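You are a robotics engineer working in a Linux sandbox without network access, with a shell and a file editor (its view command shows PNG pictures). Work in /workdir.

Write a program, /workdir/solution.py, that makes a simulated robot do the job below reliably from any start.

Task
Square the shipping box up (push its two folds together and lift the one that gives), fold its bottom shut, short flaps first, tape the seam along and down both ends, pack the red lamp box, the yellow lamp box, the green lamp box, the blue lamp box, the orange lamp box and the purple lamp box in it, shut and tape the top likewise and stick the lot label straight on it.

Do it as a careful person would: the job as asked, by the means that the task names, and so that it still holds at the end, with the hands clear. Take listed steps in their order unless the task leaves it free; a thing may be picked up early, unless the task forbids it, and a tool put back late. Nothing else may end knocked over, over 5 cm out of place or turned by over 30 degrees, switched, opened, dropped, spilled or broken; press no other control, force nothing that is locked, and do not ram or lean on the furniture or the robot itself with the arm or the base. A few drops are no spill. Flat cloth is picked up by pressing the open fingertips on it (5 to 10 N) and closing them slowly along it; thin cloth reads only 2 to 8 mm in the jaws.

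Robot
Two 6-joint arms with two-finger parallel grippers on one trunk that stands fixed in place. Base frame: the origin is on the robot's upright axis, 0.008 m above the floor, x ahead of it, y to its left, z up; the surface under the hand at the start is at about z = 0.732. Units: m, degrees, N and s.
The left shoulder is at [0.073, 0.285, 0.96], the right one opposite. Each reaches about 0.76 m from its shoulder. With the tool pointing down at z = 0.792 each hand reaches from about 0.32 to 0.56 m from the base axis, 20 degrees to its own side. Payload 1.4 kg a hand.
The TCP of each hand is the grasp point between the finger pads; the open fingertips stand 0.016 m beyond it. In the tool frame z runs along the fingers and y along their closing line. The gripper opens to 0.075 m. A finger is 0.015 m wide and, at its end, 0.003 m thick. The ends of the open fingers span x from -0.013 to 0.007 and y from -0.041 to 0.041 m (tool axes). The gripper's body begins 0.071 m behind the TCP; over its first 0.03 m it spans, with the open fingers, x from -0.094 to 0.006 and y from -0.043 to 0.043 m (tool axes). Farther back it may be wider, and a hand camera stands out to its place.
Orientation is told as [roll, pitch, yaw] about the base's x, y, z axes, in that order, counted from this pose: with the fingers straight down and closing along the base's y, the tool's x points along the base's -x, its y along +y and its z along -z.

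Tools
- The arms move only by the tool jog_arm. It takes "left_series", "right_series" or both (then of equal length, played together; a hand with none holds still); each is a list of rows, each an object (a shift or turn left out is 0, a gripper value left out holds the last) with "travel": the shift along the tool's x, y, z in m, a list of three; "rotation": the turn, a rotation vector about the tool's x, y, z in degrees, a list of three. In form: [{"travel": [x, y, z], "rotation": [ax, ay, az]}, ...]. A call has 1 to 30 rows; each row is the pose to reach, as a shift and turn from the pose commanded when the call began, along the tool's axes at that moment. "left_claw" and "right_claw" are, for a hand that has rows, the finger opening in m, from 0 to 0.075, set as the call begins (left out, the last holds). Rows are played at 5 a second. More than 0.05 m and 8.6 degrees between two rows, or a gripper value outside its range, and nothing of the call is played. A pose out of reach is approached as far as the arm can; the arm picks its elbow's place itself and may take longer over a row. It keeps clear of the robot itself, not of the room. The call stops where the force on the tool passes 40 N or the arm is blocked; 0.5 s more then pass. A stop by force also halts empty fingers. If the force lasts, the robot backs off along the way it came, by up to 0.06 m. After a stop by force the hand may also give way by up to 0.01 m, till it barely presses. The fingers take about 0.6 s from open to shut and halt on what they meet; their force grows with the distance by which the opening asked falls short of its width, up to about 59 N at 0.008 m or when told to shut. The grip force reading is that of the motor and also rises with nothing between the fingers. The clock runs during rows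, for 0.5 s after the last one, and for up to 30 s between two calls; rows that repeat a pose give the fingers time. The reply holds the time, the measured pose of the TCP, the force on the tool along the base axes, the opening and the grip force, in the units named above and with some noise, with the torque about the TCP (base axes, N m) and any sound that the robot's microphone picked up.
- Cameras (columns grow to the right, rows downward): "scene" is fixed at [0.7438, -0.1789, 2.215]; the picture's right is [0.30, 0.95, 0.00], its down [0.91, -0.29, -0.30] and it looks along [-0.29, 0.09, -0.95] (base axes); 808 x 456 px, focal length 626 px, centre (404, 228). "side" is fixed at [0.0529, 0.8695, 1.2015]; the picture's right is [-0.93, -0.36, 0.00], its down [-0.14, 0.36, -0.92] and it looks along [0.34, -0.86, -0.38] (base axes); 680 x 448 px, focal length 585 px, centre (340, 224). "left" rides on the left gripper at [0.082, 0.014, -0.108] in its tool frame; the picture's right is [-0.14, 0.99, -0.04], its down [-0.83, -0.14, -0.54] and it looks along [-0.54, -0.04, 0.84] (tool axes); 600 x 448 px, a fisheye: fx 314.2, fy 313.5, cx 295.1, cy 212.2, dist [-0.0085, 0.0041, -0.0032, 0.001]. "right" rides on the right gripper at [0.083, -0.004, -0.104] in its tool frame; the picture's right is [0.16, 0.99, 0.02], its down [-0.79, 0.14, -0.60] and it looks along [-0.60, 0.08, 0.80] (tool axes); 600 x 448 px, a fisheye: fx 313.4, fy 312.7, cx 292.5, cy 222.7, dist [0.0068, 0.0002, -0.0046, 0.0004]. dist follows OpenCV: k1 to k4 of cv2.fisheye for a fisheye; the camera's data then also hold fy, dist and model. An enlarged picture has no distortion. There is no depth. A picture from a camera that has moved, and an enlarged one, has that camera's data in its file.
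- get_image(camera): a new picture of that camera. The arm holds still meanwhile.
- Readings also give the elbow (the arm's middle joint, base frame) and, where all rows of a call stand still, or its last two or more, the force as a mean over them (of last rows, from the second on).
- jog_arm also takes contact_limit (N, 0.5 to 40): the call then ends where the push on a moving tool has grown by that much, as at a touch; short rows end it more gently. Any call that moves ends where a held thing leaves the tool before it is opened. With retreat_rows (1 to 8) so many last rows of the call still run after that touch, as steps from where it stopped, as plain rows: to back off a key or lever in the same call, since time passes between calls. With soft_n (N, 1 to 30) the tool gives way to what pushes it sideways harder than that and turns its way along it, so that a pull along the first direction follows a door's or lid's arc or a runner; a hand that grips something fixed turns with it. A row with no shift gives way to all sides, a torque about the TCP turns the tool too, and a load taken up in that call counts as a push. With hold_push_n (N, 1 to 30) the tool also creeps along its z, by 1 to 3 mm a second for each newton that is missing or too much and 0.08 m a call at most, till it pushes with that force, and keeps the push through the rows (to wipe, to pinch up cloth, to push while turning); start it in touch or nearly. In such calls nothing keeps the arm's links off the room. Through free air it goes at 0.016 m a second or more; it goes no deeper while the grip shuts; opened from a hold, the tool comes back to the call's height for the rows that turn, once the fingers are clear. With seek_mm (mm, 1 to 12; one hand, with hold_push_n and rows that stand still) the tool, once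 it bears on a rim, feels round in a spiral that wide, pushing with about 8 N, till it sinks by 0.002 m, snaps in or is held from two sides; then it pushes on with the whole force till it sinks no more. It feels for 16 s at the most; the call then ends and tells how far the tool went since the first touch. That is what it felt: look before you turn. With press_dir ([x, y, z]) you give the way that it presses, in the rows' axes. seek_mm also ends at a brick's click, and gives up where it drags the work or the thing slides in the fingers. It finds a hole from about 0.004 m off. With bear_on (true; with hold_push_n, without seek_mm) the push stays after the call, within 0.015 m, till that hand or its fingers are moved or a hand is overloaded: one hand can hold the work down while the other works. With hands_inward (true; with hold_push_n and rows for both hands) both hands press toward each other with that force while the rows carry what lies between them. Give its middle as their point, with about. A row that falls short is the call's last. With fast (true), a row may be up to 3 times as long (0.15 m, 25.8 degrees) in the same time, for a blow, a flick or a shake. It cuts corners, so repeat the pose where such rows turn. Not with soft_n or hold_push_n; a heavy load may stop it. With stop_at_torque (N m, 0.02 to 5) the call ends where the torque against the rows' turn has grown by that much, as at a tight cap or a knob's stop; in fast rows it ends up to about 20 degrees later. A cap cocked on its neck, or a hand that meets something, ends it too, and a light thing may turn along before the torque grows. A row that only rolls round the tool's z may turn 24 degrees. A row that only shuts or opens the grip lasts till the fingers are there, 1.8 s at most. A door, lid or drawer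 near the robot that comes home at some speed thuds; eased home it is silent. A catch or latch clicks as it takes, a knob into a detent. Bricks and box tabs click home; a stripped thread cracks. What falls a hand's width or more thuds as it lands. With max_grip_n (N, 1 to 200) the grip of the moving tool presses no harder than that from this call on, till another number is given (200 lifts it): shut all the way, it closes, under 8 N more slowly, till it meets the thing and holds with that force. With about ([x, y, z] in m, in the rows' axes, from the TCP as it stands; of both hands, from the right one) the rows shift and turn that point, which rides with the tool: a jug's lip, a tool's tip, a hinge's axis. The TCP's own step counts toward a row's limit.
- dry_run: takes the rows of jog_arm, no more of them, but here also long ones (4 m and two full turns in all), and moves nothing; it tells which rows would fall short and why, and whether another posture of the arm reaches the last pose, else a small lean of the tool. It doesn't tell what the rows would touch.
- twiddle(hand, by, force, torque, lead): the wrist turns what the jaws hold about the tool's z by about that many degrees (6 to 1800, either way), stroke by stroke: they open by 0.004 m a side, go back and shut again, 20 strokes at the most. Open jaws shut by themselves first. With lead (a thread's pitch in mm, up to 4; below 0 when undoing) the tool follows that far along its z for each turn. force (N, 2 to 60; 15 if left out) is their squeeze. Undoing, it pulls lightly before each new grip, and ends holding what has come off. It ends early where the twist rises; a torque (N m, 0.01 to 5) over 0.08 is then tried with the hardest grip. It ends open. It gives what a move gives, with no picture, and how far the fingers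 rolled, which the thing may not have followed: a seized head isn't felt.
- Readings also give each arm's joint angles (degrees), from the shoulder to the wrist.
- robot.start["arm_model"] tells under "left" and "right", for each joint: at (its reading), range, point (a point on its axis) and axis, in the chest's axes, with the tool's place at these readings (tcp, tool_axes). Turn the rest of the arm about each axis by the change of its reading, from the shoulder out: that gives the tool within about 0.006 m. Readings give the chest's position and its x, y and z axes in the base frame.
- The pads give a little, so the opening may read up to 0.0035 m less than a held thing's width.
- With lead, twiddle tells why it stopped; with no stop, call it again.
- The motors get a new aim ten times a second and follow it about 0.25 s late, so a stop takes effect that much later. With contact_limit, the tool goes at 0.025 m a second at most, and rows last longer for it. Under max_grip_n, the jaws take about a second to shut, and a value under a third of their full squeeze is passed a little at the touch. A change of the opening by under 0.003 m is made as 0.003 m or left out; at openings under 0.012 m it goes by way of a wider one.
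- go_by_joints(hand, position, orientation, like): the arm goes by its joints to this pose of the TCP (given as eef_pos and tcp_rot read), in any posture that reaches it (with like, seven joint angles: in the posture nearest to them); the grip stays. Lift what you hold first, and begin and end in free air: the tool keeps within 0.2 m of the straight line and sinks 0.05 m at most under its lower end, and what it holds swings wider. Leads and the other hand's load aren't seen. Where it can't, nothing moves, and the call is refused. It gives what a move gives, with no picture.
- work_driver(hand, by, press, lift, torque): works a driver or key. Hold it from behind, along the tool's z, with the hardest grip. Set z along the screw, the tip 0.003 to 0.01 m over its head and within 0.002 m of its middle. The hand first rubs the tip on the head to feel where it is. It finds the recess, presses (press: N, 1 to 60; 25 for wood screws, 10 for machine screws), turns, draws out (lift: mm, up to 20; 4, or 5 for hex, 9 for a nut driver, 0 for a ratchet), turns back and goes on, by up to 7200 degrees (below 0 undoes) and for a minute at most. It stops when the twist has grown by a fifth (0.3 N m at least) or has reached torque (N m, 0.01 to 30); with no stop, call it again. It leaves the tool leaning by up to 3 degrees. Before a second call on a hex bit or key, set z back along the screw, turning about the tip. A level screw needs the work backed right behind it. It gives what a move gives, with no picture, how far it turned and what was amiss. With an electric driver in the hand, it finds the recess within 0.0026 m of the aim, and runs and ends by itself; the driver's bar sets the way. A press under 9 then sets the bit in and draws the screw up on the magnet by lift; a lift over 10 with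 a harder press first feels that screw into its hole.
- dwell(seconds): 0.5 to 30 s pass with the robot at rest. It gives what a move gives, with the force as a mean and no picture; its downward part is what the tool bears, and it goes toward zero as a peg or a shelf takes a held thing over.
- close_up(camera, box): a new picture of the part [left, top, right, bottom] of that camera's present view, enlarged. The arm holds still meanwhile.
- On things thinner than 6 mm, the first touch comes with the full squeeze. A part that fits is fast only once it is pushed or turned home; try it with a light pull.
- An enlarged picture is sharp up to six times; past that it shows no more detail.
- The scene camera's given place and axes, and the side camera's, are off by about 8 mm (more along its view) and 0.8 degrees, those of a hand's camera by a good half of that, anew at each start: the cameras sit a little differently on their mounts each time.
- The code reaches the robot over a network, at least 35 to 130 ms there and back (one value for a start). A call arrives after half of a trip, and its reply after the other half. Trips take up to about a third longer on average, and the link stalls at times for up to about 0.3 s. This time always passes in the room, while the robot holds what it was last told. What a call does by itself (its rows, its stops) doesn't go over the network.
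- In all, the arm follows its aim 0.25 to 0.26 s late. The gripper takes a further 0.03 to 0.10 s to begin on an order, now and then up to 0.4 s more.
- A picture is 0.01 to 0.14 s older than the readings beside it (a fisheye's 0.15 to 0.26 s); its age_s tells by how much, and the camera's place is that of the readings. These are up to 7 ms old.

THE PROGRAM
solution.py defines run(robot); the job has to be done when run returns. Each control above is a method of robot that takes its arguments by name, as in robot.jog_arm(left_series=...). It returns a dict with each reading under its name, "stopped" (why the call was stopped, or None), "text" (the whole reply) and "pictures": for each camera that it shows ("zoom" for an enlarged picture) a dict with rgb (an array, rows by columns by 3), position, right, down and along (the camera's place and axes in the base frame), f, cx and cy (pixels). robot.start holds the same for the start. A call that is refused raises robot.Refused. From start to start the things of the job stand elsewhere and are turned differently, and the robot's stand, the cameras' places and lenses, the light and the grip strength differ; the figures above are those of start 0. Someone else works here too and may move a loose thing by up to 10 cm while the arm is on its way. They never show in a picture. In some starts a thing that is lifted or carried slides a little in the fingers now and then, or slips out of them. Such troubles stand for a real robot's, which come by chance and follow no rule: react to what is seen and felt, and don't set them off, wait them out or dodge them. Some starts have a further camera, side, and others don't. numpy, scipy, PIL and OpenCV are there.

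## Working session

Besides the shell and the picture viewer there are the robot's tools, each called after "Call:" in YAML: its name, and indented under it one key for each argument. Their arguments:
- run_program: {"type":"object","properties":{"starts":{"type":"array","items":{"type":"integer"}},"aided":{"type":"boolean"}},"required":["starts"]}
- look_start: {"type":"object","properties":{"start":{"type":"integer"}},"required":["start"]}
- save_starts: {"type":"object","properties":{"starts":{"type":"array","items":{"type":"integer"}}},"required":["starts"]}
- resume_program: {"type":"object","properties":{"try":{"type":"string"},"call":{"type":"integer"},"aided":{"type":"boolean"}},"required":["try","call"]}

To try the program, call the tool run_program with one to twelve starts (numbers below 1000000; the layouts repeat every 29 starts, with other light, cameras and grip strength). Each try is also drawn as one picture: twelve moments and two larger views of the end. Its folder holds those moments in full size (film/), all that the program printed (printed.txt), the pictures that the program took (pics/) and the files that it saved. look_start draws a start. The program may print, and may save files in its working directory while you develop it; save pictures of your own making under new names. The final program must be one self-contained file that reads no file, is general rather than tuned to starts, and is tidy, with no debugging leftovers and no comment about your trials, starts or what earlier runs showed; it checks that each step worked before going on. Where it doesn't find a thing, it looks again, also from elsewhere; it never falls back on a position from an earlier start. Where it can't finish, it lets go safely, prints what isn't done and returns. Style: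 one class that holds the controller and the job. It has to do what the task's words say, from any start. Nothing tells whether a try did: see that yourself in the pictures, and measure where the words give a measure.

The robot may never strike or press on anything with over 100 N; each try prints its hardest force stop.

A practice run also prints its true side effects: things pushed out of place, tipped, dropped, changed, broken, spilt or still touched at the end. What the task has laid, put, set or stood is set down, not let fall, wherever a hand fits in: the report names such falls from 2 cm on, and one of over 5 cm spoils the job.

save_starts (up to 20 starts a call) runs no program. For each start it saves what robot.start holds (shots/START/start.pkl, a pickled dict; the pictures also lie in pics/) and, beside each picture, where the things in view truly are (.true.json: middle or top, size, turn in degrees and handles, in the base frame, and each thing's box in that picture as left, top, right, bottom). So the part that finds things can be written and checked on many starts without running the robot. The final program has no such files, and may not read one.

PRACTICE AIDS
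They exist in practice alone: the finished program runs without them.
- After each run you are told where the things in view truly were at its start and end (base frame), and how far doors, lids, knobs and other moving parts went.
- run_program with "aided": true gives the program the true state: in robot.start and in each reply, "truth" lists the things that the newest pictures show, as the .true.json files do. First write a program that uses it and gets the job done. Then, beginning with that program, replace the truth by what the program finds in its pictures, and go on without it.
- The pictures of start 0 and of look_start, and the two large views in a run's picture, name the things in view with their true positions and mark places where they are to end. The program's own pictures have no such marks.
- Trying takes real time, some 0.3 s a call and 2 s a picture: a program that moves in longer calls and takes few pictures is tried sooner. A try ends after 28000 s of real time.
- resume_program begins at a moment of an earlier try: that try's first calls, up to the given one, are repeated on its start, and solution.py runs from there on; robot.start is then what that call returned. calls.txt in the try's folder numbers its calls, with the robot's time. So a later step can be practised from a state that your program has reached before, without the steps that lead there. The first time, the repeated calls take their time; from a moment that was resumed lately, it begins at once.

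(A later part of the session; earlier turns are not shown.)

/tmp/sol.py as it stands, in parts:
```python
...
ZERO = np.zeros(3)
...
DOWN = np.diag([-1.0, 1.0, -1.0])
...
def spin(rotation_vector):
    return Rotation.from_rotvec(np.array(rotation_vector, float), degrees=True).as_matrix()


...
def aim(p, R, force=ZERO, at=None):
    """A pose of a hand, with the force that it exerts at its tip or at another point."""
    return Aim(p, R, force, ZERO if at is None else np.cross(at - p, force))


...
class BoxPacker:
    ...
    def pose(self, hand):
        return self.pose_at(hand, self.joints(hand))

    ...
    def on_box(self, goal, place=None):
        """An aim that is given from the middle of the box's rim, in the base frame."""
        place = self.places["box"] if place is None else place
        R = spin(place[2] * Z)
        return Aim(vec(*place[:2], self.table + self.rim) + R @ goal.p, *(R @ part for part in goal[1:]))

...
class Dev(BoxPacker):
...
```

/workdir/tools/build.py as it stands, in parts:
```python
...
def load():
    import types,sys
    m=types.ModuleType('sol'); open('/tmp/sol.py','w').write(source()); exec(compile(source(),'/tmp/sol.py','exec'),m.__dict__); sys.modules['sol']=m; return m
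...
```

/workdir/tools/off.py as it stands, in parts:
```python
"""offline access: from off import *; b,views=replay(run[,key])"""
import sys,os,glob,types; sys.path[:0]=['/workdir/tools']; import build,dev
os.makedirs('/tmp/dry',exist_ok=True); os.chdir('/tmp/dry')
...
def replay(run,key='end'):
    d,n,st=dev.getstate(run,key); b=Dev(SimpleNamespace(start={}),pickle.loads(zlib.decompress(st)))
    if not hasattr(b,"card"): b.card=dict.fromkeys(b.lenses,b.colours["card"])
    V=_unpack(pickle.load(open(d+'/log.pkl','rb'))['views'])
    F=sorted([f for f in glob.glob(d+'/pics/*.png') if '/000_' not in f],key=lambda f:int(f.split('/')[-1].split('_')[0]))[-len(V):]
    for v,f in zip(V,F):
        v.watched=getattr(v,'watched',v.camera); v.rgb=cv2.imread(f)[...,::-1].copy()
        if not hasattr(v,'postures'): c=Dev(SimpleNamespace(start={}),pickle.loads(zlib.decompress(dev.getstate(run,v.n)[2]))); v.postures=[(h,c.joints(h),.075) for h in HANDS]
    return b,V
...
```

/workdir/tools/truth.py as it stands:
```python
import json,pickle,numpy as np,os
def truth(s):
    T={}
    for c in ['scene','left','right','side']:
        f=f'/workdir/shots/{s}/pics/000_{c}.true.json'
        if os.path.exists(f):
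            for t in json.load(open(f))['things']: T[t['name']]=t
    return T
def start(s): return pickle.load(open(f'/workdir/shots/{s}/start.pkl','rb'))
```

```bash
cd /workdir && cat /tmp/c30.out; grep -n "back_top\|back_end" src/*.py tools/*.py | cut -c1-150; cat src/50_gun.py; cat src/60_flaps.py
```

```text
src/65_tape.py:31:            hold=[held], back_top=held._replace(force=held.force + 5 * X),
src/65_tape.py:35:            back_end=astride(-0.001, 0, -7 * X - 12 * Z))
src/65_tape.py:129:        if self.roll_on_wall(strokes.up, strokes.back_top):
src/65_tape.py:145:        if self.roll_on_wall(strokes.down, strokes.back_end):
    # ------------------------------------------------------------------ taking things up and setting them down

    def choose(self, score, bounds, rounds=15, crowd=8):
        """The numbers within these bounds that score best."""
        return differential_evolution(lambda numbers: -score(numbers), bounds, strategy="randtobest1bin", maxiter=rounds, tol=1e-3,
                                      popsize=crowd, seed=self.random, polish=False).x

    def take(self, name, hand, best_hold, claw, force, width):
        """Takes a thing up, after a last look from close by. A hold is the hand's pose in the thing's frame."""
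        for _ in range(3):
            place = self.approach(name, lambda place: {hand: self.grasp(name, place, best_hold(), 0.08)}, claw, True)
            hold = best_hold()
            self.move({hand: [self.grasp(name, place, hold, up) for up in (0.05, 0)]})
            self.grip(hand, 0, force)
            if abs(self.opening(hand) - width) < 0.007:
                self.bear(name, hand, hold)
                if name == "gun":
                    self.learn_seat()
                self.move({hand: [self.grasp(name, place, hold, 0.04)]})
                return hold
            self.grip(hand, claw)
            self.move({hand: [self.grasp(name, place, hold, 0.08)]})
        raise RuntimeError(f"the {hand} hand gets no hold of the {title(name)}")

    def grasp(self, name, place, hold, up=0):
        """The aim of a hand that has this hold on a thing at a place on the table, or above it."""
        p, R = {"gun": self.lying_gun, "label": self.label_block}.get(name, self.lamp_block)(place)[:2]
        return aim(p + R @ hold.p + up * Z, R @ hold.R)

    def bear(self, name, hand, hold):
        """From now on the thing moves with the hand, and so do its centre of weight and its working point."""
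        weight, points = (GUN_WEIGHT, vec(GUN_CENTRE, ROLLER)) if name == "gun" else (LAMP_WEIGHT, vec(ZERO, ZERO))
        p, R = self.grasp(name, self.places[name], hold)[:2]
        balls = wire(self.obstacles.pop(name))
        balls[:, :3] = (balls[:, :3] - p) @ R
        centre, point = (points - hold.p) @ hold.R
        self.arms[hand].load = SimpleNamespace(name=name, weight=weight, centre=centre, point=point, balls=balls, hold=hold)

    @staticmethod
    def slid(faces, slide):
        """Points of the held gun after a shift and a turn about the finger pads."""
        return [(face + TIP * Z) @ spin(slide[3:]).T - TIP * Z + slide[:3] for face in faces]

    def seat(self, view, spreads):
        """How far the left hand's camera sees the gun slid in the fingers."""
        load, (p, R, _, _) = self.arms["left"].load, self.pose_at("left", view.q)
        likeness = cv2.morphologyEx(self.only_hue(view, "blue"), cv2.MORPH_CLOSE, np.ones((9, 9)))
        slide, met = self.fit([view], [likeness], lambda slide: [p + face @ R.T for face in self.slid(load.faces, slide)],
                              load.slide, spreads, (48, 24, 12, 5))
        P("   seat", slide, round(met, 2)) if spreads[0] < .01 else 0
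        return slide if met > 0.4 else load.slide

    def learn_seat(self):
        """Notes how the hand's camera sees the gun sit in the fingers that have just taken it."""
        load, view = self.arms["left"].load, self.look("left")
        hold = load.first_hold = load.hold
        load.faces, load.slide = self.gun_faces(-hold.p @ hold.R, hold.R.T), np.zeros(6)
        for _ in range(3):
            load.faces = self.slid(load.faces, self.seat(view, (0.01, 0.005, 0.01, 3, 5, 3)))

    def present_hold(self):
        """The hold on the gun, which may have slid in the fingers."""
        load = self.arms["left"].load
        load.slide = self.seat(self.look("left"), (0.003, 0.0005, 0.0003, 0.5, 5, 1.5)) * (1, 0, 1, 0, 1, 0)
        R = load.first_hold.R @ spin(-load.slide[3:])
        load.hold = aim(load.first_hold.p - R @ self.slid([ZERO], load.slide)[0], R)
        load.centre, load.point = (vec(GUN_CENTRE, ROLLER) - load.hold.p) @ R
        return load.hold

    def release(self, hand, claw):
        """Lets go of a thing that has been lowered onto something. It tells how much too high the hand stands."""
        arm = self.arms[hand]
        miss = (self.pose(hand).p - arm.goal.p)[2]
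        arm.load, arm.goal = None, shifted(arm.goal, max(0, miss - 0.003) * Z)
        self.move({hand: [arm.goal]})
        self.grip(hand, claw)
        return miss

    def set_down(self, hand, place, claw):
        """Lowers what a hand bears till it stands at a place on the table, and lets go."""
        load = self.arms[hand].load
        self.travel(hand, self.grasp(load.name, place, load.hold, 0.04))
        hold = self.present_hold() if load.name == "gun" else load.hold
        self.move({hand: [self.grasp(load.name, place, hold, up) for up in (0.012, 0.008, 0.004, -0.001)]}, 0.01)
        self.note(load.name, place)
        self.release(hand, claw)
        self.move({hand: [self.grasp(load.name, place, hold, 0.08)]})

    @staticmethod
    def gun_holds(for_taping):
        """Poses of the hand on the handle, in the gun's frame. For taping, its camera is on the roller's side."""
        leans, y = ((27, 22, 30, 17, 12), -Y) if for_taping else ((27, 22, 32, 17, 38, 12, 44), Y)
        axes = [spin(-lean * Y) @ frame(-Z, y) for lean in leans]
        return [aim(vec(-0.0265, 0, -0.004) + TIP * R[:, 2], R) for R in axes]

    def gun_ease(self, place, hold):
        return self.ease("left", [self.grasp("gun", place, hold, up) for up in (0, 0.08)], ("gun", "arm"), 0.05)

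    def take_gun(self, hold):
        self.take("gun", "left", lambda: hold, 0.05, 200, 0.021)

    def shift_gun(self, place):
        self.take_gun(max(self.gun_holds(False),
                          key=lambda hold: min(self.gun_ease(end, hold) for end in (self.places["gun"], place))))
        self.set_down("left", place, 0.05)

    def parking_place(self, needed=None):
        """A place beside the work where the gun can be taken with the hold needed, or for taping if that can be had."""
        def place_of(numbers):
            radius, azimuth, turn = numbers
            return vec(*(self.arms["left"].base + radius * mix(azimuth, X, Y))[:2], azimuth + turn)

        def score(numbers):
            place = place_of(numbers)
            p, R = self.lying_gun(place)
            balls = wire(self.gun_blocks(p, R))
            footing = self.on_map(self.inland, p + vec(ZERO, HUB, ROLLER) @ R.T) - (0.01, 0.06, 0.02)
            free = min(1, footing.min() / 0.01, self.gap(balls, ("gun", "table")) / 0.01 - 1)
            aside = 4 * min(0.55, balls[:, 1].min() - lamps) - 0.3 * np.linalg.norm(place[:2] - self.places["gun"][:2])
            if free < 0:
                return free + aside - 9
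            plain = max(min(self.gun_ease(place, hold), start) for hold, start in holds)
            taping = self.gun_ease(place, needed or self.gun_holds(True)[1])
            return free + aside + (min(plain, taping) if needed else plain + 0.2 * max(taping, -1))

        lamps = max(self.places[name][1] for name in HUES)
        holds = [(hold, self.gun_ease(self.places["gun"], hold)) for hold in self.gun_holds(False)]
        turns = [(-107, -62), (62, 107)] + [(-40, 40)] * (not needed)
        return place_of(max((self.choose(score, [(0.3, 0.6), azimuths, turn], 12, 8)
                             for azimuths in ((-15, 20), (20, 55)) for turn in turns), key=score))

    def put_gun_back(self):
        """Lays the gun where it was found. If the box stands in the way, that is slid aside."""
        spot = self.gun_blocks(*self.lying_gun(self.home))
        if min(block_gap(wire(spot), block) for block in self.obstacles["box"]) < 0.04:
            self.obstacles["spot"] = spot
            aside = self.packing_place()
            del self.obstacles["spot"]
            self.slide_box(aside)
        self.shift_gun(self.home)
        self.stand_back("left")
        miss = self.locate("gun", "left") - self.home
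        P("   gun home", miss)
        self.expect(np.linalg.norm(miss[:2]) < 0.03 and abs(wrap(miss[2])) < 15, "the tape gun doesn't lie in its place")

    # ------------------------------------------------------------------ shutting the flaps

    def on_box(self, goal, place=None):
        """An aim that is given from the middle of the box's rim, in the base frame."""
        place = self.places["box"] if place is None else place
        R = spin(place[2] * Z)
        return Aim(vec(*place[:2], self.table + self.rim) + R @ goal.p, *(R @ part for part in goal[1:]))

    def work(self, ways, step=0.01, turn=6):
        """Like move, for aims on the box."""
        self.move({hand: [self.on_box(goal) for goal in way] for hand, way in ways.items()}, step, turn)

    def fold(self, ways, flaps, highest=0.008, step=0.01):
        """Like work, to fold the flaps to these angles. It tells whether the first hand got down and the box stayed."""
        hand, before = next(iter(ways)), self.places["box"]
        self.work(ways, step, 4)
        self.flaps = flaps
        self.follow_box()
        miss, moved = self.pose(hand).p - self.arms[hand].goal.p, (self.places["box"] - before)[:2]
        P("   miss", hand, (1000 * miss @ spin(self.places["box"][2] * Z)).round())
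        self.short(str(flaps))
        return -0.014 < miss[2] < highest and np.linalg.norm(moved) < highest + 0.014

    @staticmethod
    def slant(flap, slope, skew):
        """Tool axes with the side of the shut fingers sloping down over a flap, and skewed along its crease."""
        under = -mix(slope, Z, flap.outward)
        R = frame(mix(FINGER_TAPER, mix(skew, mix(slope, flap.outward, -Z), flap.along), under), under)
        return R if R[:, 0] @ flap.along < 0 else R @ spin(180 * Z)

    def on_edge(self, flap, angle, force, up=0):
        """A sloping finger that presses straight down on a flap's edge folds it without pushing the box away."""
        edge = flap.crease + FLAP * mix(angle, Z, -flap.outward) + up * Z
        tip = edge + 0.027 * mix(flap.slope, flap.outward, -Z) + 0.003 * mix(flap.slope, Z, flap.outward)
        return aim(tip, self.slant(flap, flap.slope, flap.skew), -force * mix(10 * (angle < 48), Z, flap.outward), edge)

    def on_face(self, flap, angle, force, slope, skew, up=0):
        tip = flap.crease + 0.054 * mix(angle, Z, -flap.outward) + (BOARD + up) * Z
        return aim(tip, self.slant(flap, slope, skew), -force * Z)

    @staticmethod
    def bar(lean, force, along=0.02, up=0.002, swing=0):
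        """The right fingertips on the back flap. As they lean over, the fingers lie across the front flap too."""
        R, point = spin(-swing * (Y + Z)) @ frame(mix(lean, -Z, Y), -X), vec(along, 0.022, up)
        return aim(point - 0.005 * R[:, 0], R, -force * Z, point)

    def flap_strokes(self):
        """The ways of the hands that shut the flaps."""
        def short(flap):
            steps = (0, 0, 0.04), (0, 0, 0.005), (4, 8), (14, 11.5), (29, 9), (44, 7), (60, 5.5)
            return ([self.on_edge(flap, *step) for step in steps]
                    + [self.on_face(flap, angle, 5, slope, 16) for angle, slope in ((78, 43), (92, 54), (over, 58))])

        def off_short(flap):
            return [self.on_face(flap, *step) for step in ((75, 2, 58, 16), (55, 0, 58, 25), (45, 0, 58, 30, 0.01), (45, 0, 50, 35, 0.06))]

        def wing(angle, tilt, force=0, at=0, off=ZERO):
            R = spin(6 * Z) @ spin(27 * X) @ frame(mix(tilt, -Z, -X), Y)
            point = left.crease + 0.062 * mix(angle, Z, X) + vec(0, (28 - tilt) / 2500, 0.003) + off
            return aim(point + 0.008 * R[:, 0], R, -force * Z, vec(at, *point[1:]))

        right, left = Flap(vec(0.112, 0, -BOARD), X, Y, 25, 32), Flap(vec(-0.112, 0, -BOARD), -X, Y, 25, 32)
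        back, front = Flap(vec(-0.068, 0.077, 0), Y, X, 20, 55), Flap(vec(-0.068, -0.077, 0), -Y, X, 25, 55)
        long = (0, 0, 0.04), (0, 0, 0.005), (5, 10), (15, 15), (30, 13), (47, 11)
        over = 108 if self.rim == ON_FLAPS else 100
        return SimpleNamespace(
            short={"left": short(right), "right": short(left)}, off_short={"left": off_short(right), "right": off_short(left)},
            both=[wing(55, 30, off=0.05 * Z), wing(55, 25, off=0.005 * Z), wing(60, 25, 2, -0.05), wing(80, 25, 3.5, -0.05),
                  wing(90, 28, 4.5, -0.035), wing(92, 34, 5.5, -0.015), wing(92, 39, 6.3, -0.008)],
            off_both=[wing(88, 41, off=vec(*off)) for off in (ZERO, (0.012, -0.012, 0.03), (0.08, -0.035, 0.1))],
            back=[self.on_edge(back, *step) for step in long],
            back_on=[self.on_edge(back, angle, 12) for angle in (50, 55, 62)],
            back_down=[self.on_edge(back, 72, 13), self.on_face(back, 85, 12, 30, 52), self.on_face(back, 92, 12, 45, 48)],
            off_back=[self.on_face(back, 90, 0, 48, 48), self.on_face(back, 80, 0, 45, 50, 0.02), self.on_edge(back, 20, 0, 0.05)],
            hold=[self.bar(38, 0, 0.04, 0.1), self.bar(29, 0, up=0.04), self.bar(25, 0, up=0.004), self.bar(25, 11)],
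            front=[self.on_edge(front, *step) for step in (*long, (65, 10))]
            + [self.on_face(front, 80, 9, 42, 52), self.on_face(front, 92, 9, 55, 48)],
            bar=[self.bar(lean, 11) for lean in (35, 50, 65, 80)],
            off_front=[self.on_face(front, angle, 0, 55, 48, up) for angle, up in ((90, 0), (80, 0.02), (80, 0.1))])

    def crease_short_flap(self, hand, strokes):
        """Folds the short flap that lies across from a hand in so far that it springs only part way back."""
        self.approach("box", lambda place: {hand: self.on_box(strokes.short[hand][0], place)})
        folded = self.fold({hand: strokes.short[hand]}, (0, 56, 0, 56 * (hand == "right")))
        self.work({hand: strokes.off_short[hand]}, 0.015)
        return folded

    def hold_short_flaps(self, strokes):
        """Lays the side of the right hand across both short flaps."""
        self.approach("box", lambda place: {"right": self.on_box(strokes.both[0], place)})
        if self.fold({"right": strokes.both}, (0, 90, 0, 90)):
            return True
        self.work({"right": strokes.both[2::-1]})
        self.flaps = 0, 56, 0, 56
        return False

    def shut_flaps(self):
        """Folds the short flaps in and the long ones over them. The right hand stays on to hold these down."""
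        strokes = self.flap_strokes()
        self.insist(partial(self.crease_short_flap, "left", strokes), "the right flap doesn't fold")
        self.stand_back("left")
        self.insist(partial(self.crease_short_flap, "right", strokes), "the left flap doesn't fold")
        self.insist(partial(self.hold_short_flaps, strokes), "the short flaps don't stay down")
        self.travel("left", self.on_box(strokes.back[0]), 0)
        self.expect(self.fold({"left": strokes.back}, (0, 90, 40, 90), 0.02), "the back flap doesn't fold")
        self.work({"left": strokes.back_on, "right": strokes.off_both}, 0.015)
        self.expect(self.fold({"left": strokes.back_down}, (0, 90, 90, 90), 0.02, 0.008), "the back flap doesn't go down")
        self.travel("right", self.on_box(strokes.hold[0]), 0.02)
        self.work({"right": strokes.hold}, 0.012)
        self.work({"left": strokes.off_back}, 0.015)
        self.follow_box()
        self.travel("left", self.on_box(strokes.front[0]))
        self.expect(self.fold({"left": strokes.front}, (90, 90, 90, 90), 0.014), "the front flap doesn't fold")
        self.work({"right": strokes.bar}, 0.015)
        self.work({"left": strokes.off_front, "right": [self.bar(80, 17)] * 3}, 0.015)
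```

```bash
cd /workdir && for f in runs/11[67]_*/out.txt; do echo -n "$(basename $(dirname $f) | cut -c3,10-): "; sed 's/\[[0-9]*\] reach.*//; s/ *box \[.*/|/; s/ *seat \[.*//; s/ *roll \[.*//; s/ *press \[.*/ P/; s/\[[0-9]*\] !! heard: /!/; s/\[[0-9]*\] !! stopped.*/ STOP/' $f | awk '/taping ease/{on=1;next} /^== /{if(on) printf "\n      "; on=0} on{printf "%s",$0}' | sed 's/ \+/ /g; s/rip/r/g; s/snap/s/g; s/, //g; s/ -/ /g'; echo; done | grep -v '^ *$' | cut -c1-190; cat /tmp/c30.out
```

```text
618: | P 47 49 51 49 39R 30 19R 11 11R 7RRRRR|!sr P 26 22 16 30 38R 46 55 64!s STOP
 | P 45 50 52 48 35R 26 17R 4 11!s| AGAIN: the tape doesn't stick on the right end P 45 51 52 46 37R 29 17R 7 11R 6RRRRRR| P 25 24 19 28 36 45R!sr 54SR 62!s STOP
619: | P 41 43 46 45 38R 28 18R 8 12R 8RRRRRR| P 21 18 14R 24R 34 42R 51 60!s
 | P 42 47 52 44 35R 28 15R 3 11R 7RRRRR| P 24 20 16R 24R 33 43R 52!sr 61SR!s
620: | P 41 47R 48 46 36R 25 15R 4R 7R 4RRRRR| P 17 14 9 24R 34 44R 52 60!s STOP
 | P 42 47R 55 47 34R 23R 15 1R 8R 4RRRRR| P 22R 20 14 22R 33 43R 52!sr 61SR STOP!sr!s
621: | P 41 43 44 43 36R 24 17R 6 10R 7RRRRRR| P 20 16R 11 24R 33 43R 52 61!s
 | P 40 47R 53 47 39R 25 15R 1R 11R 7RRRRR| P 23 20 15R 22 33 42R 50!sr 60SR!s
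622: | P 43 44 47 46 36R 27 17R 7 12R 5RRRRRR| P 22 19R 13 26R 34 44R 51 60 STOP!s
 | P 46 50 53 46 36R 26 16R 6 9!s| AGAIN: the tape doesn't stick on the right end P 44 50 55 49 37R 26 18R 1R 9!s| AGAIN: the tape doesn't stick on the right end P 44 49 55 47 37R 26 16R 3R 
623: | P 43 48 49 48 37R 27 17R 7 13R 9RRRRRR| P 19 17 13R 22 32 41R 50 59!s STOP
624: | P 42 42 45 45 38R 27 19R 6 12R 10RRRRR| P 17 15 9R 23 32 41R 50 58!s STOP
 | STOP FALLEN ('left''gun') [0.3621 0.4848 0.8134]|| P 40 48R 56 50 35R 25 19R 3R 10R 6RRRRR| P 22 18 12R 24R 33 43R 52!sr 60SR STOP!sr!s
625: 
626: | P 43 48 51 48 39R 29 19R 7 11R 5RRRRRR| P 21 15 11 23R 32 40 50R 58!s
 | P 43 49 57 49 38R 27 17R 3 11!s| AGAIN: the tape doesn't stick on the right end P 46 47 54 47 37R 30 18R 6 11R 5RRRRRR| P 23R 19 16 24R 33 42 51R!sr 60SR!s
627: | P 42 46R 47 45 38R 27 19R 7 9R 5RRRRRR| P 21 18 14 24R 32 41 50R 59!s
 | P 42 48R 52 49 38R 27 15R 2R 8R 4RRRRR| P 22 19R 16 25R 35 44R 54!sr 63SR!s
628: | P 43 45 47 46 36R 27 18R 8 10R 5RRRRRR| P 21 17R 12 24R 33 42R 51 60!s
 | P 43 48 54 49 38R 26 16R 6 11R 3RRRRR| P 23 21 15R 24R 33 43R 55!sr 61SR!s
71: | P 44 45 46 45 36R 27 18R 7 13R 7RRRRRR| P 20 17R 12 25R 34 44R 52 60!s STOP
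 | P 43 49!sr 56SR!sr 49SR 37R 24 14R 4 14R 7RRRRR| P 25 23 18R 26 36 45R 54!sr 63SR STOP!s
713: | P 43 46 54 47 38R 28 18R 7 8 9R 8RRRRR| P 18 17 12R 23R 33 42R 50 59!s
 | P 41 48R 53 47 38R 28 16R 9 11R 9RRRRR| P 23 20 16R 26 35 44R 53!sr 61SR!s
716: | P 43 49R 52 46 36R 26 19R 9R 9 8 9!s| AGAIN: the tape doesn't stick on the right end P 44 48R 51 48 35R 27 17R 2R 8R 4RRRRRR| P 21 17 13 24R 33 41R 51 59!s
 | P 42 48R 55 49 37R 25 16R 1R 8R 3RRRRR| P 25R 21 16 25R 34 44 52R 61!s
72: | P 42 43 44 43 38R 25 18R 7 12R 9RRRRRR| P 21 17 12R 25 36R 45 53 62!s
 | P 40 47R 55 46 35R 25 16R 2R 11 12 11R 8RRRRRR| P 24 20 16 24R 33 42R 53!sr 61SR!s
722: | P 43 45 49 47 37R 27 17R 5 11R 4RRRRRR| STOP!s P 85 95 99 68 57 50 42 34 AGAIN: the tape doesn't stick on the left end P 96 105 111 77 68 59 52 51 AGAIN: the tape doesn't stick on the
723: 
725: | P 42 43 44 44 36R 27 17R 7 12R 8RRRRRR| P 17 14R 10 19R 29 40R 49 58!s
 | P 41 46 55 48 38R 26 14R 4 12R 4RRRRR| P 24 20 15R 26 34 43R 51!sr 60SR!s
74: | P 39 42 43 43 35R 25 14R 5 13R 8RRRRRR| STOP!rs P 105 112 119 87 76 68 59 52 AGAIN: the tape doesn't stick on the left end P 118 125 130 98 88 80 72 64 AGAIN: the tape doesn't stick on
75: | P 46 47 49 47 37R 28 16R 9 10 10 10!s| AGAIN: the tape doesn't stick on the right end P 45 48 52 47 36R 27 17R 8R!s 10R 9RRRRRR| P 21 18 14 23 31 39R 50 59!s
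 | P 47 50 57 50 38R 28 18R 5 11R 9RRRRRR| P 25 21 17 29 38R 46!sr 54SR 63!s STOP
76: | P 41 48 49 48 35R 26 15R 5 12R 9RRRRRR| P 18 15 12R 24 33 41R 49 60!s
 | P 39 46R 53 47 34R 25 14R 3R 10 10 10R 7RRRRR| P 21 20 15R 26 36 45R 54!sr 63SR!s
77: | P 42 47 48 47 38R 27 17R 6 10R 7RRRRRR| P 18 18 13R 27R 35 44R 53 60!s
 | P 42R 49 54 48 35R 25 17R 2R 10R 6RRRRR| P 22 20 16R 27 34 46R 54!sr 64SR!s
79: | P 41 42 46 44 38 26R 18R 5 12R 7RRRRRR| P 16 14R 8 22R 29 37R 45 53!s STOP
 | P 42 48 53 47 38R 26 15R 3R 12 12 12R 7RRRRR| P 18R 16 11 21R 31 41R 49!sr 58SR!s STOP
```

```bash
cd /workdir && ls runs/117_start2/film runs/117_start25/film; ls runs/117_start2/pics | tail -30 | tr '\n' ' '; cat /tmp/o1 /tmp/o2
```

```text
runs/117_start2/film:
00_0s.png
01_39s.png
02_64s.png
03_108s.png
04_155s.png
05_259s.png
06_322s.png
07_449s.png
08_559s.png
09_781s.png
10_915s.png
11_1049s.png

runs/117_start25/film:
00_0s.png
01_32s.png
02_68s.png
03_109s.png
04_169s.png
05_268s.png
06_335s.png
07_465s.png
08_647s.png
09_800s.png
10_936s.png
11_1060s.png
500_left.json 500_left.png 501_zoom.json 501_zoom.png 526_left.json 526_left.png 533_left.json 533_left.png 539_left.json 539_left.png 543_left.json 543_left.png 549_zoom.json 549_zoom.png 550_zoom.json 550_zoom.png 551_zoom.json 551_zoom.png 553_zoom.json 553_zoom.png 557_zoom.json 557_zoom.png 559_zoom.json 559_zoom.png 560_zoom.json 560_zoom.png 574_zoom.json 574_zoom.png 575_zoom.json 575_zoom.png 0 0.40 [  0.44   0.1  -80.22] 2.81 | -o[ 0.57 -0.27] [  0.44   0.07 -82.95] 2.84
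1 2.18 [  0.43   0.07 -83.9 ] 2.85 | -y[ 0.42 -0.3 ] [  0.43   0.07 -84.94] 2.86
2 0.93 [  0.43   0.17 -72.74] 2.67 | -o[ 0.57 -0.19] [  0.46   0.14 -74.52] 2.72 | -b[ 0.49 -0.2 ] [  0.46   0.1  -72.54] 2.75
3 0.14 [  0.44   0.09 -74.49] 2.79 | -r[ 0.32 -0.22] [  0.45   0.09 -74.44] 2.79
4 -0.07 [  0.53   0.13 -96.9 ] 2.03 | -o[ 0.44 -0.18] [  0.43   0.1  -89.99] 2.59 | -y[ 0.55 -0.22] [  0.47   0.1  -78.03] 2.75
5 0.35 [  0.42   0.07 -86.42] 2.87 | -b[ 0.4  -0.33] [  0.42   0.07 -87.98] 2.88
6 -0.90 [  0.43   0.08 -82.5 ] 2.83 | -g[ 0.52 -0.29] [  0.44   0.08 -83.45] 2.84
7 -0.09 [  0.45   0.15 -70.85] 2.69 | -r[ 0.49 -0.2 ] [  0.45   0.15 -71.33] 2.69 | -y[ 0.41 -0.21] [  0.42   0.1  -82.97] 2.82
8 1.31 [  0.41   0.08 -93.63] 2.76 | -b[ 0.52 -0.24] [  0.42   0.07 -87.19] 2.88
9 0.27 [  0.43   0.16 -72.12] 2.68 | -y[ 0.48 -0.2 ] [  0.45   0.1  -72.93] 2.77 | -o[ 0.37 -0.24] [  0.45   0.1  -73.89] 2.77
10 -3.11 [  0.39   0.12 -89.22] 1.03 | -y[ 0.43 -0.21] [  0.39   0.1  -87.31] 2.58 | -r[ 0.35 -0.22] [  0.41   0.1  -87.01] 2.74
11 0.26 [  0.45   0.2  -68.86] 2.51 | -p[ 0.51 -0.15] [  0.45   0.18 -67.79] 2.63 | -o[ 0.62 -0.17] [  0.51   0.11 -64.42] 2.65
15 -0.66 [  0.45   0.07 -83.97] 2.82 | -p[ 0.45 -0.31] [  0.45   0.07 -85.78] 2.82
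16 0.34 [  0.44   0.22 -65.52] 2.56 | -p[ 0.37 -0.13] [  0.4    0.19 -69.38] 2.54 | -b[ 0.57 -0.15] [  0.42   0.16 -76.75] 2.60
17 2.06 [  0.46   0.13 -75.18] 2.70 | -p[ 0.49 -0.19] [  0.46   0.13 -75.57] 2.73
18 0.32 [  0.52   0.17 -84.05] 2.05 | -b[ 0.44 -0.18] [  0.53   0.1  -89.99] 2.49 | -g[ 0.35 -0.22] [  0.52   0.1  -85.7 ] 2.39
19 -0.14 [  0.43   0.08 -84.22] 2.86 | -b[ 0.45 -0.3 ] [  0.43   0.07 -85.73] 2.87
20 -1.47 [   0.49    0.23 -107.64] 2.03 | -r[ 0.34 -0.12] [   0.49    0.23 -106.24] 1.95 | -g[ 0.42 -0.14] [  0.4    0.19 -71.62] 2.54
21 -0.60 [  0.39   0.21 -65.16] 2.48 | -y[ 0.37 -0.14] [  0.43   0.18 -75.  ] 2.57 | -r[ 0.46 -0.16] [  0.43   0.16 -73.84] 2.70
22 -0.44 [  0.45   0.24 -61.15] 2.52 | -g[ 0.61 -0.12] [  0.48   0.16 -62.55] 2.62 | -o[ 0.44 -0.16] [  0.43   0.09 -79.85] 2.82
23 -3.52 [  0.46   0.21 -62.4 ] 2.46 | -y[ 0.42 -0.12] [  0.42   0.17 -74.7 ] 2.57 | -r[ 0.73 -0.13] [  0.42   0.17 -74.59] 2.58
24 -1.19 [  0.42   0.15 -75.85] 2.72 | -y[ 0.33 -0.18] [  0.44   0.11 -79.72] 2.76
25 -0.01 [  0.39   0.17 -73.76] 2.54 | -p[ 0.35 -0.2 ] [  0.4    0.14 -78.4 ] 2.64 | -b[ 0.52 -0.22] [  0.43   0.09 -84.14] 2.84
26 -2.03 [  0.41   0.21 -62.17] 1.59 | -b[ 0.54 -0.14] [  0.47   0.09 -77.85] 2.68 | -g[ 0.33 -0.14] [  0.44   0.1  -80.21] 2.81
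```

View /workdir/runs/117_start2/film.png

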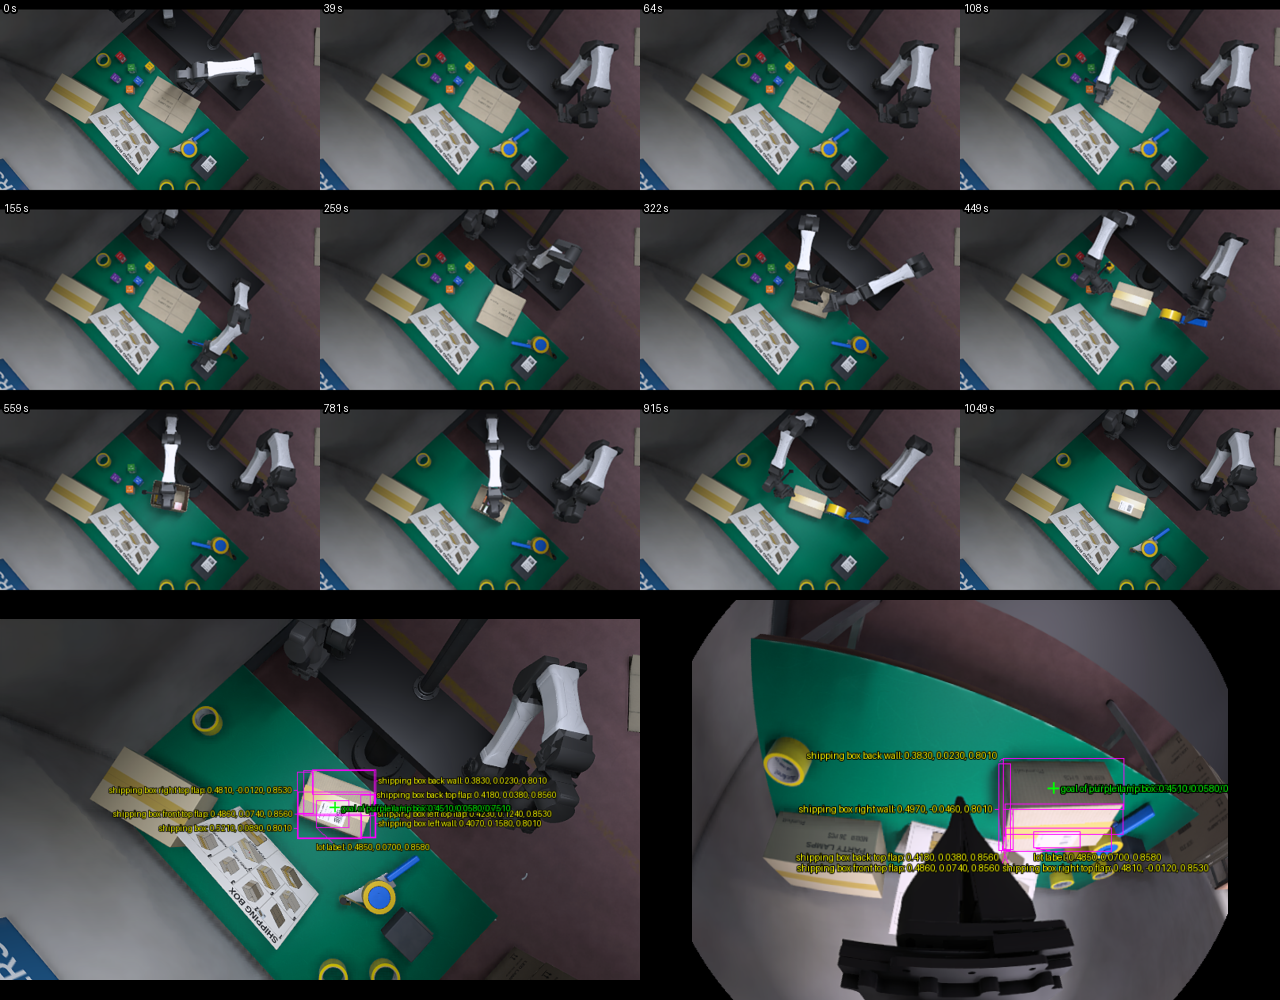

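```bash
cd /workdir && cat > /tmp/c31.py <<'EOF'
import sys; sys.path.insert(0,'/workdir/tools')
from off import *
import pickle
for d in sorted(sum([glob.glob(f'/workdir/runs/{r}_*') for r in sys.argv[1:]],[])):
    S=pickle.load(open(d+'/log.pkl','rb'))['states']; n=0; out=[]; last=None
    for k in sorted(k for k in S if isinstance(k,int)):
        st=pickle.loads(zlib.decompress(S[k])); b=Dev(SimpleNamespace(start={}),st); l=b.arms['left'].load
        if l and l.name=='gun' and 'box' in b.places:
            p=b.pose('left'); x=(p.p + p.R @ l.point - b.on_box(aim(ZERO, DOWN)).p) @ spin(b.places['box'][2] * Z)*1000
            if len(b.heard)>n:
                if last is not None and k-last>100: out.append('\n     ')
                last=k; h=''.join(w[0] for w in b.heard[n:]); out.append(f'{h}({"RL"[int(x[0]<0)]}{-x[2]:.0f})' if x[2]<0 else f'{h}(u{x[0]:.0f})')
        n=len(b.heard)
    print(d[-9:].replace('start',''),*out)
EOF
./py /tmp/c31.py 117
```

```text
17_1 r(R44) r(R36) r(R18) r(u89) rrrrrr(u-92) r(L23) r(L17) r(L25) r(L44) s(L56) 
      r(R44) sr(R56) sr(R49) r(R37) r(R14) r(u89) rrrrr(u-93) r(L29) r(L18) r(L45) sr(L63) s(L16)
7_13 r(R42) r(R41) r(R38) r(R18) r(u114) r(u85) rrrrr(u-93) r(L23) r(L18) r(L18) r(L12) r(L23) r(L42) s(L56) 
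      r(R40) r(R48) r(R38) r(R16) r(u85) rrrrr(u-93) r(L25) r(L23) r(L16) r(L44) sr(L61) s(L59)
7_16 r(R42) r(R49) r(R36) r(R19) r(u70) s(u150) r(R44) r(R44) r(R48) r(R35) r(R17) r(u104) r(u86) rrrrrr(u-96) r(L24) r(L23) r(L24) r(L41) s(L54) 
      r(R39) r(R48) r(R37) r(R16) r(u106) r(u84) rrrrr(u-96) r(L25) r(L25) r(L25) r(L25) r(L52) s(L59)
17_2 r(R41) r(R38) r(R18) r(u88) rrrrrr(u-91) r(L21) r(L12) r(L36) s(L54) 
      r(R43) r(R40) r(R47) r(R35) r(R16) r(u108) r(u87) rrrrrr(u-93) r(L22) r(L26) r(L24) r(L42) sr(L61) s(L57)
7_22 r(R40) r(R37) r(R17) r(R1) r(u86) rrrrrr(u-96) r(L24) rr(u-103) s(u-83) r(u-117) s(u-62) r(u-118)
7_23
7_25 r(R43) r(R36) r(R17) r(u89) rrrrrr(u-94) r(L19) r(L20) r(L14) r(L19) r(L40) s(L55) 
      r(R41) r(R38) r(R14) r(u84) rrrrr(u-96) r(L24) r(L25) r(L15) r(L43) sr(L60) s(L57)
17_4 r(R39) r(R35) r(R14) r(u88) rrrrrr(u-89) r(L24) rs(u-67) t(u-111)
17_5 r(R42) r(R37) r(R16) r(u112) s(u147) r(R43) r(R36) r(R17) r(u95) s(u123) r(u88) rrrrrr(u-91) r(L24) r(L39) s(L53) 
      r(R45) r(R38) r(R18) r(u89) rrrrrr(u-91) r(L27) r(L38) sr(L54) s(L58)
17_6 r(R41) r(R35) r(R15) r(u89) rrrrrr(u-91) r(L20) r(L20) r(L12) r(L41) s(L53) 
      r(R41) r(R46) r(R34) r(R14) r(u110) r(u85) rrrrr(u-93) r(L23) r(L21) r(L15) r(L45) sr(L63) s(L59)
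17_7 r(R40) r(R42) r(R38) r(R17) r(u87) rrrrrr(u-93) r(L23) r(L21) r(L13) r(L27) r(L44) s(L54) 
      r(R40) r(R40) r(R42) r(R35) r(R17) r(R2) r(u85) rrrrr(u-93) r(L24) r(L24) r(L16) r(L46) sr(L64) s(L58)
17_9 r(R42) r(R26) r(R18) r(u86) rrrrrr(u-92) r(L21) r(L17) r(L14) r(L22) r(L37) s(L54) 
      r(R41) r(R38) r(R15) r(u108) r(u83) rrrrr(u-94) r(L21) r(L22) r(L18) r(L18) r(L21) r(L41) sr(L58) s(L57)/tmp/c31.py:7: DeprecationWarning: Pickle, copy, and deepcopy support will be removed from itertools in Python 3.14.
  st=pickle.loads(zlib.decompress(S[k])); b=Dev(SimpleNamespace(start={}),st); l=b.arms['left'].load
```

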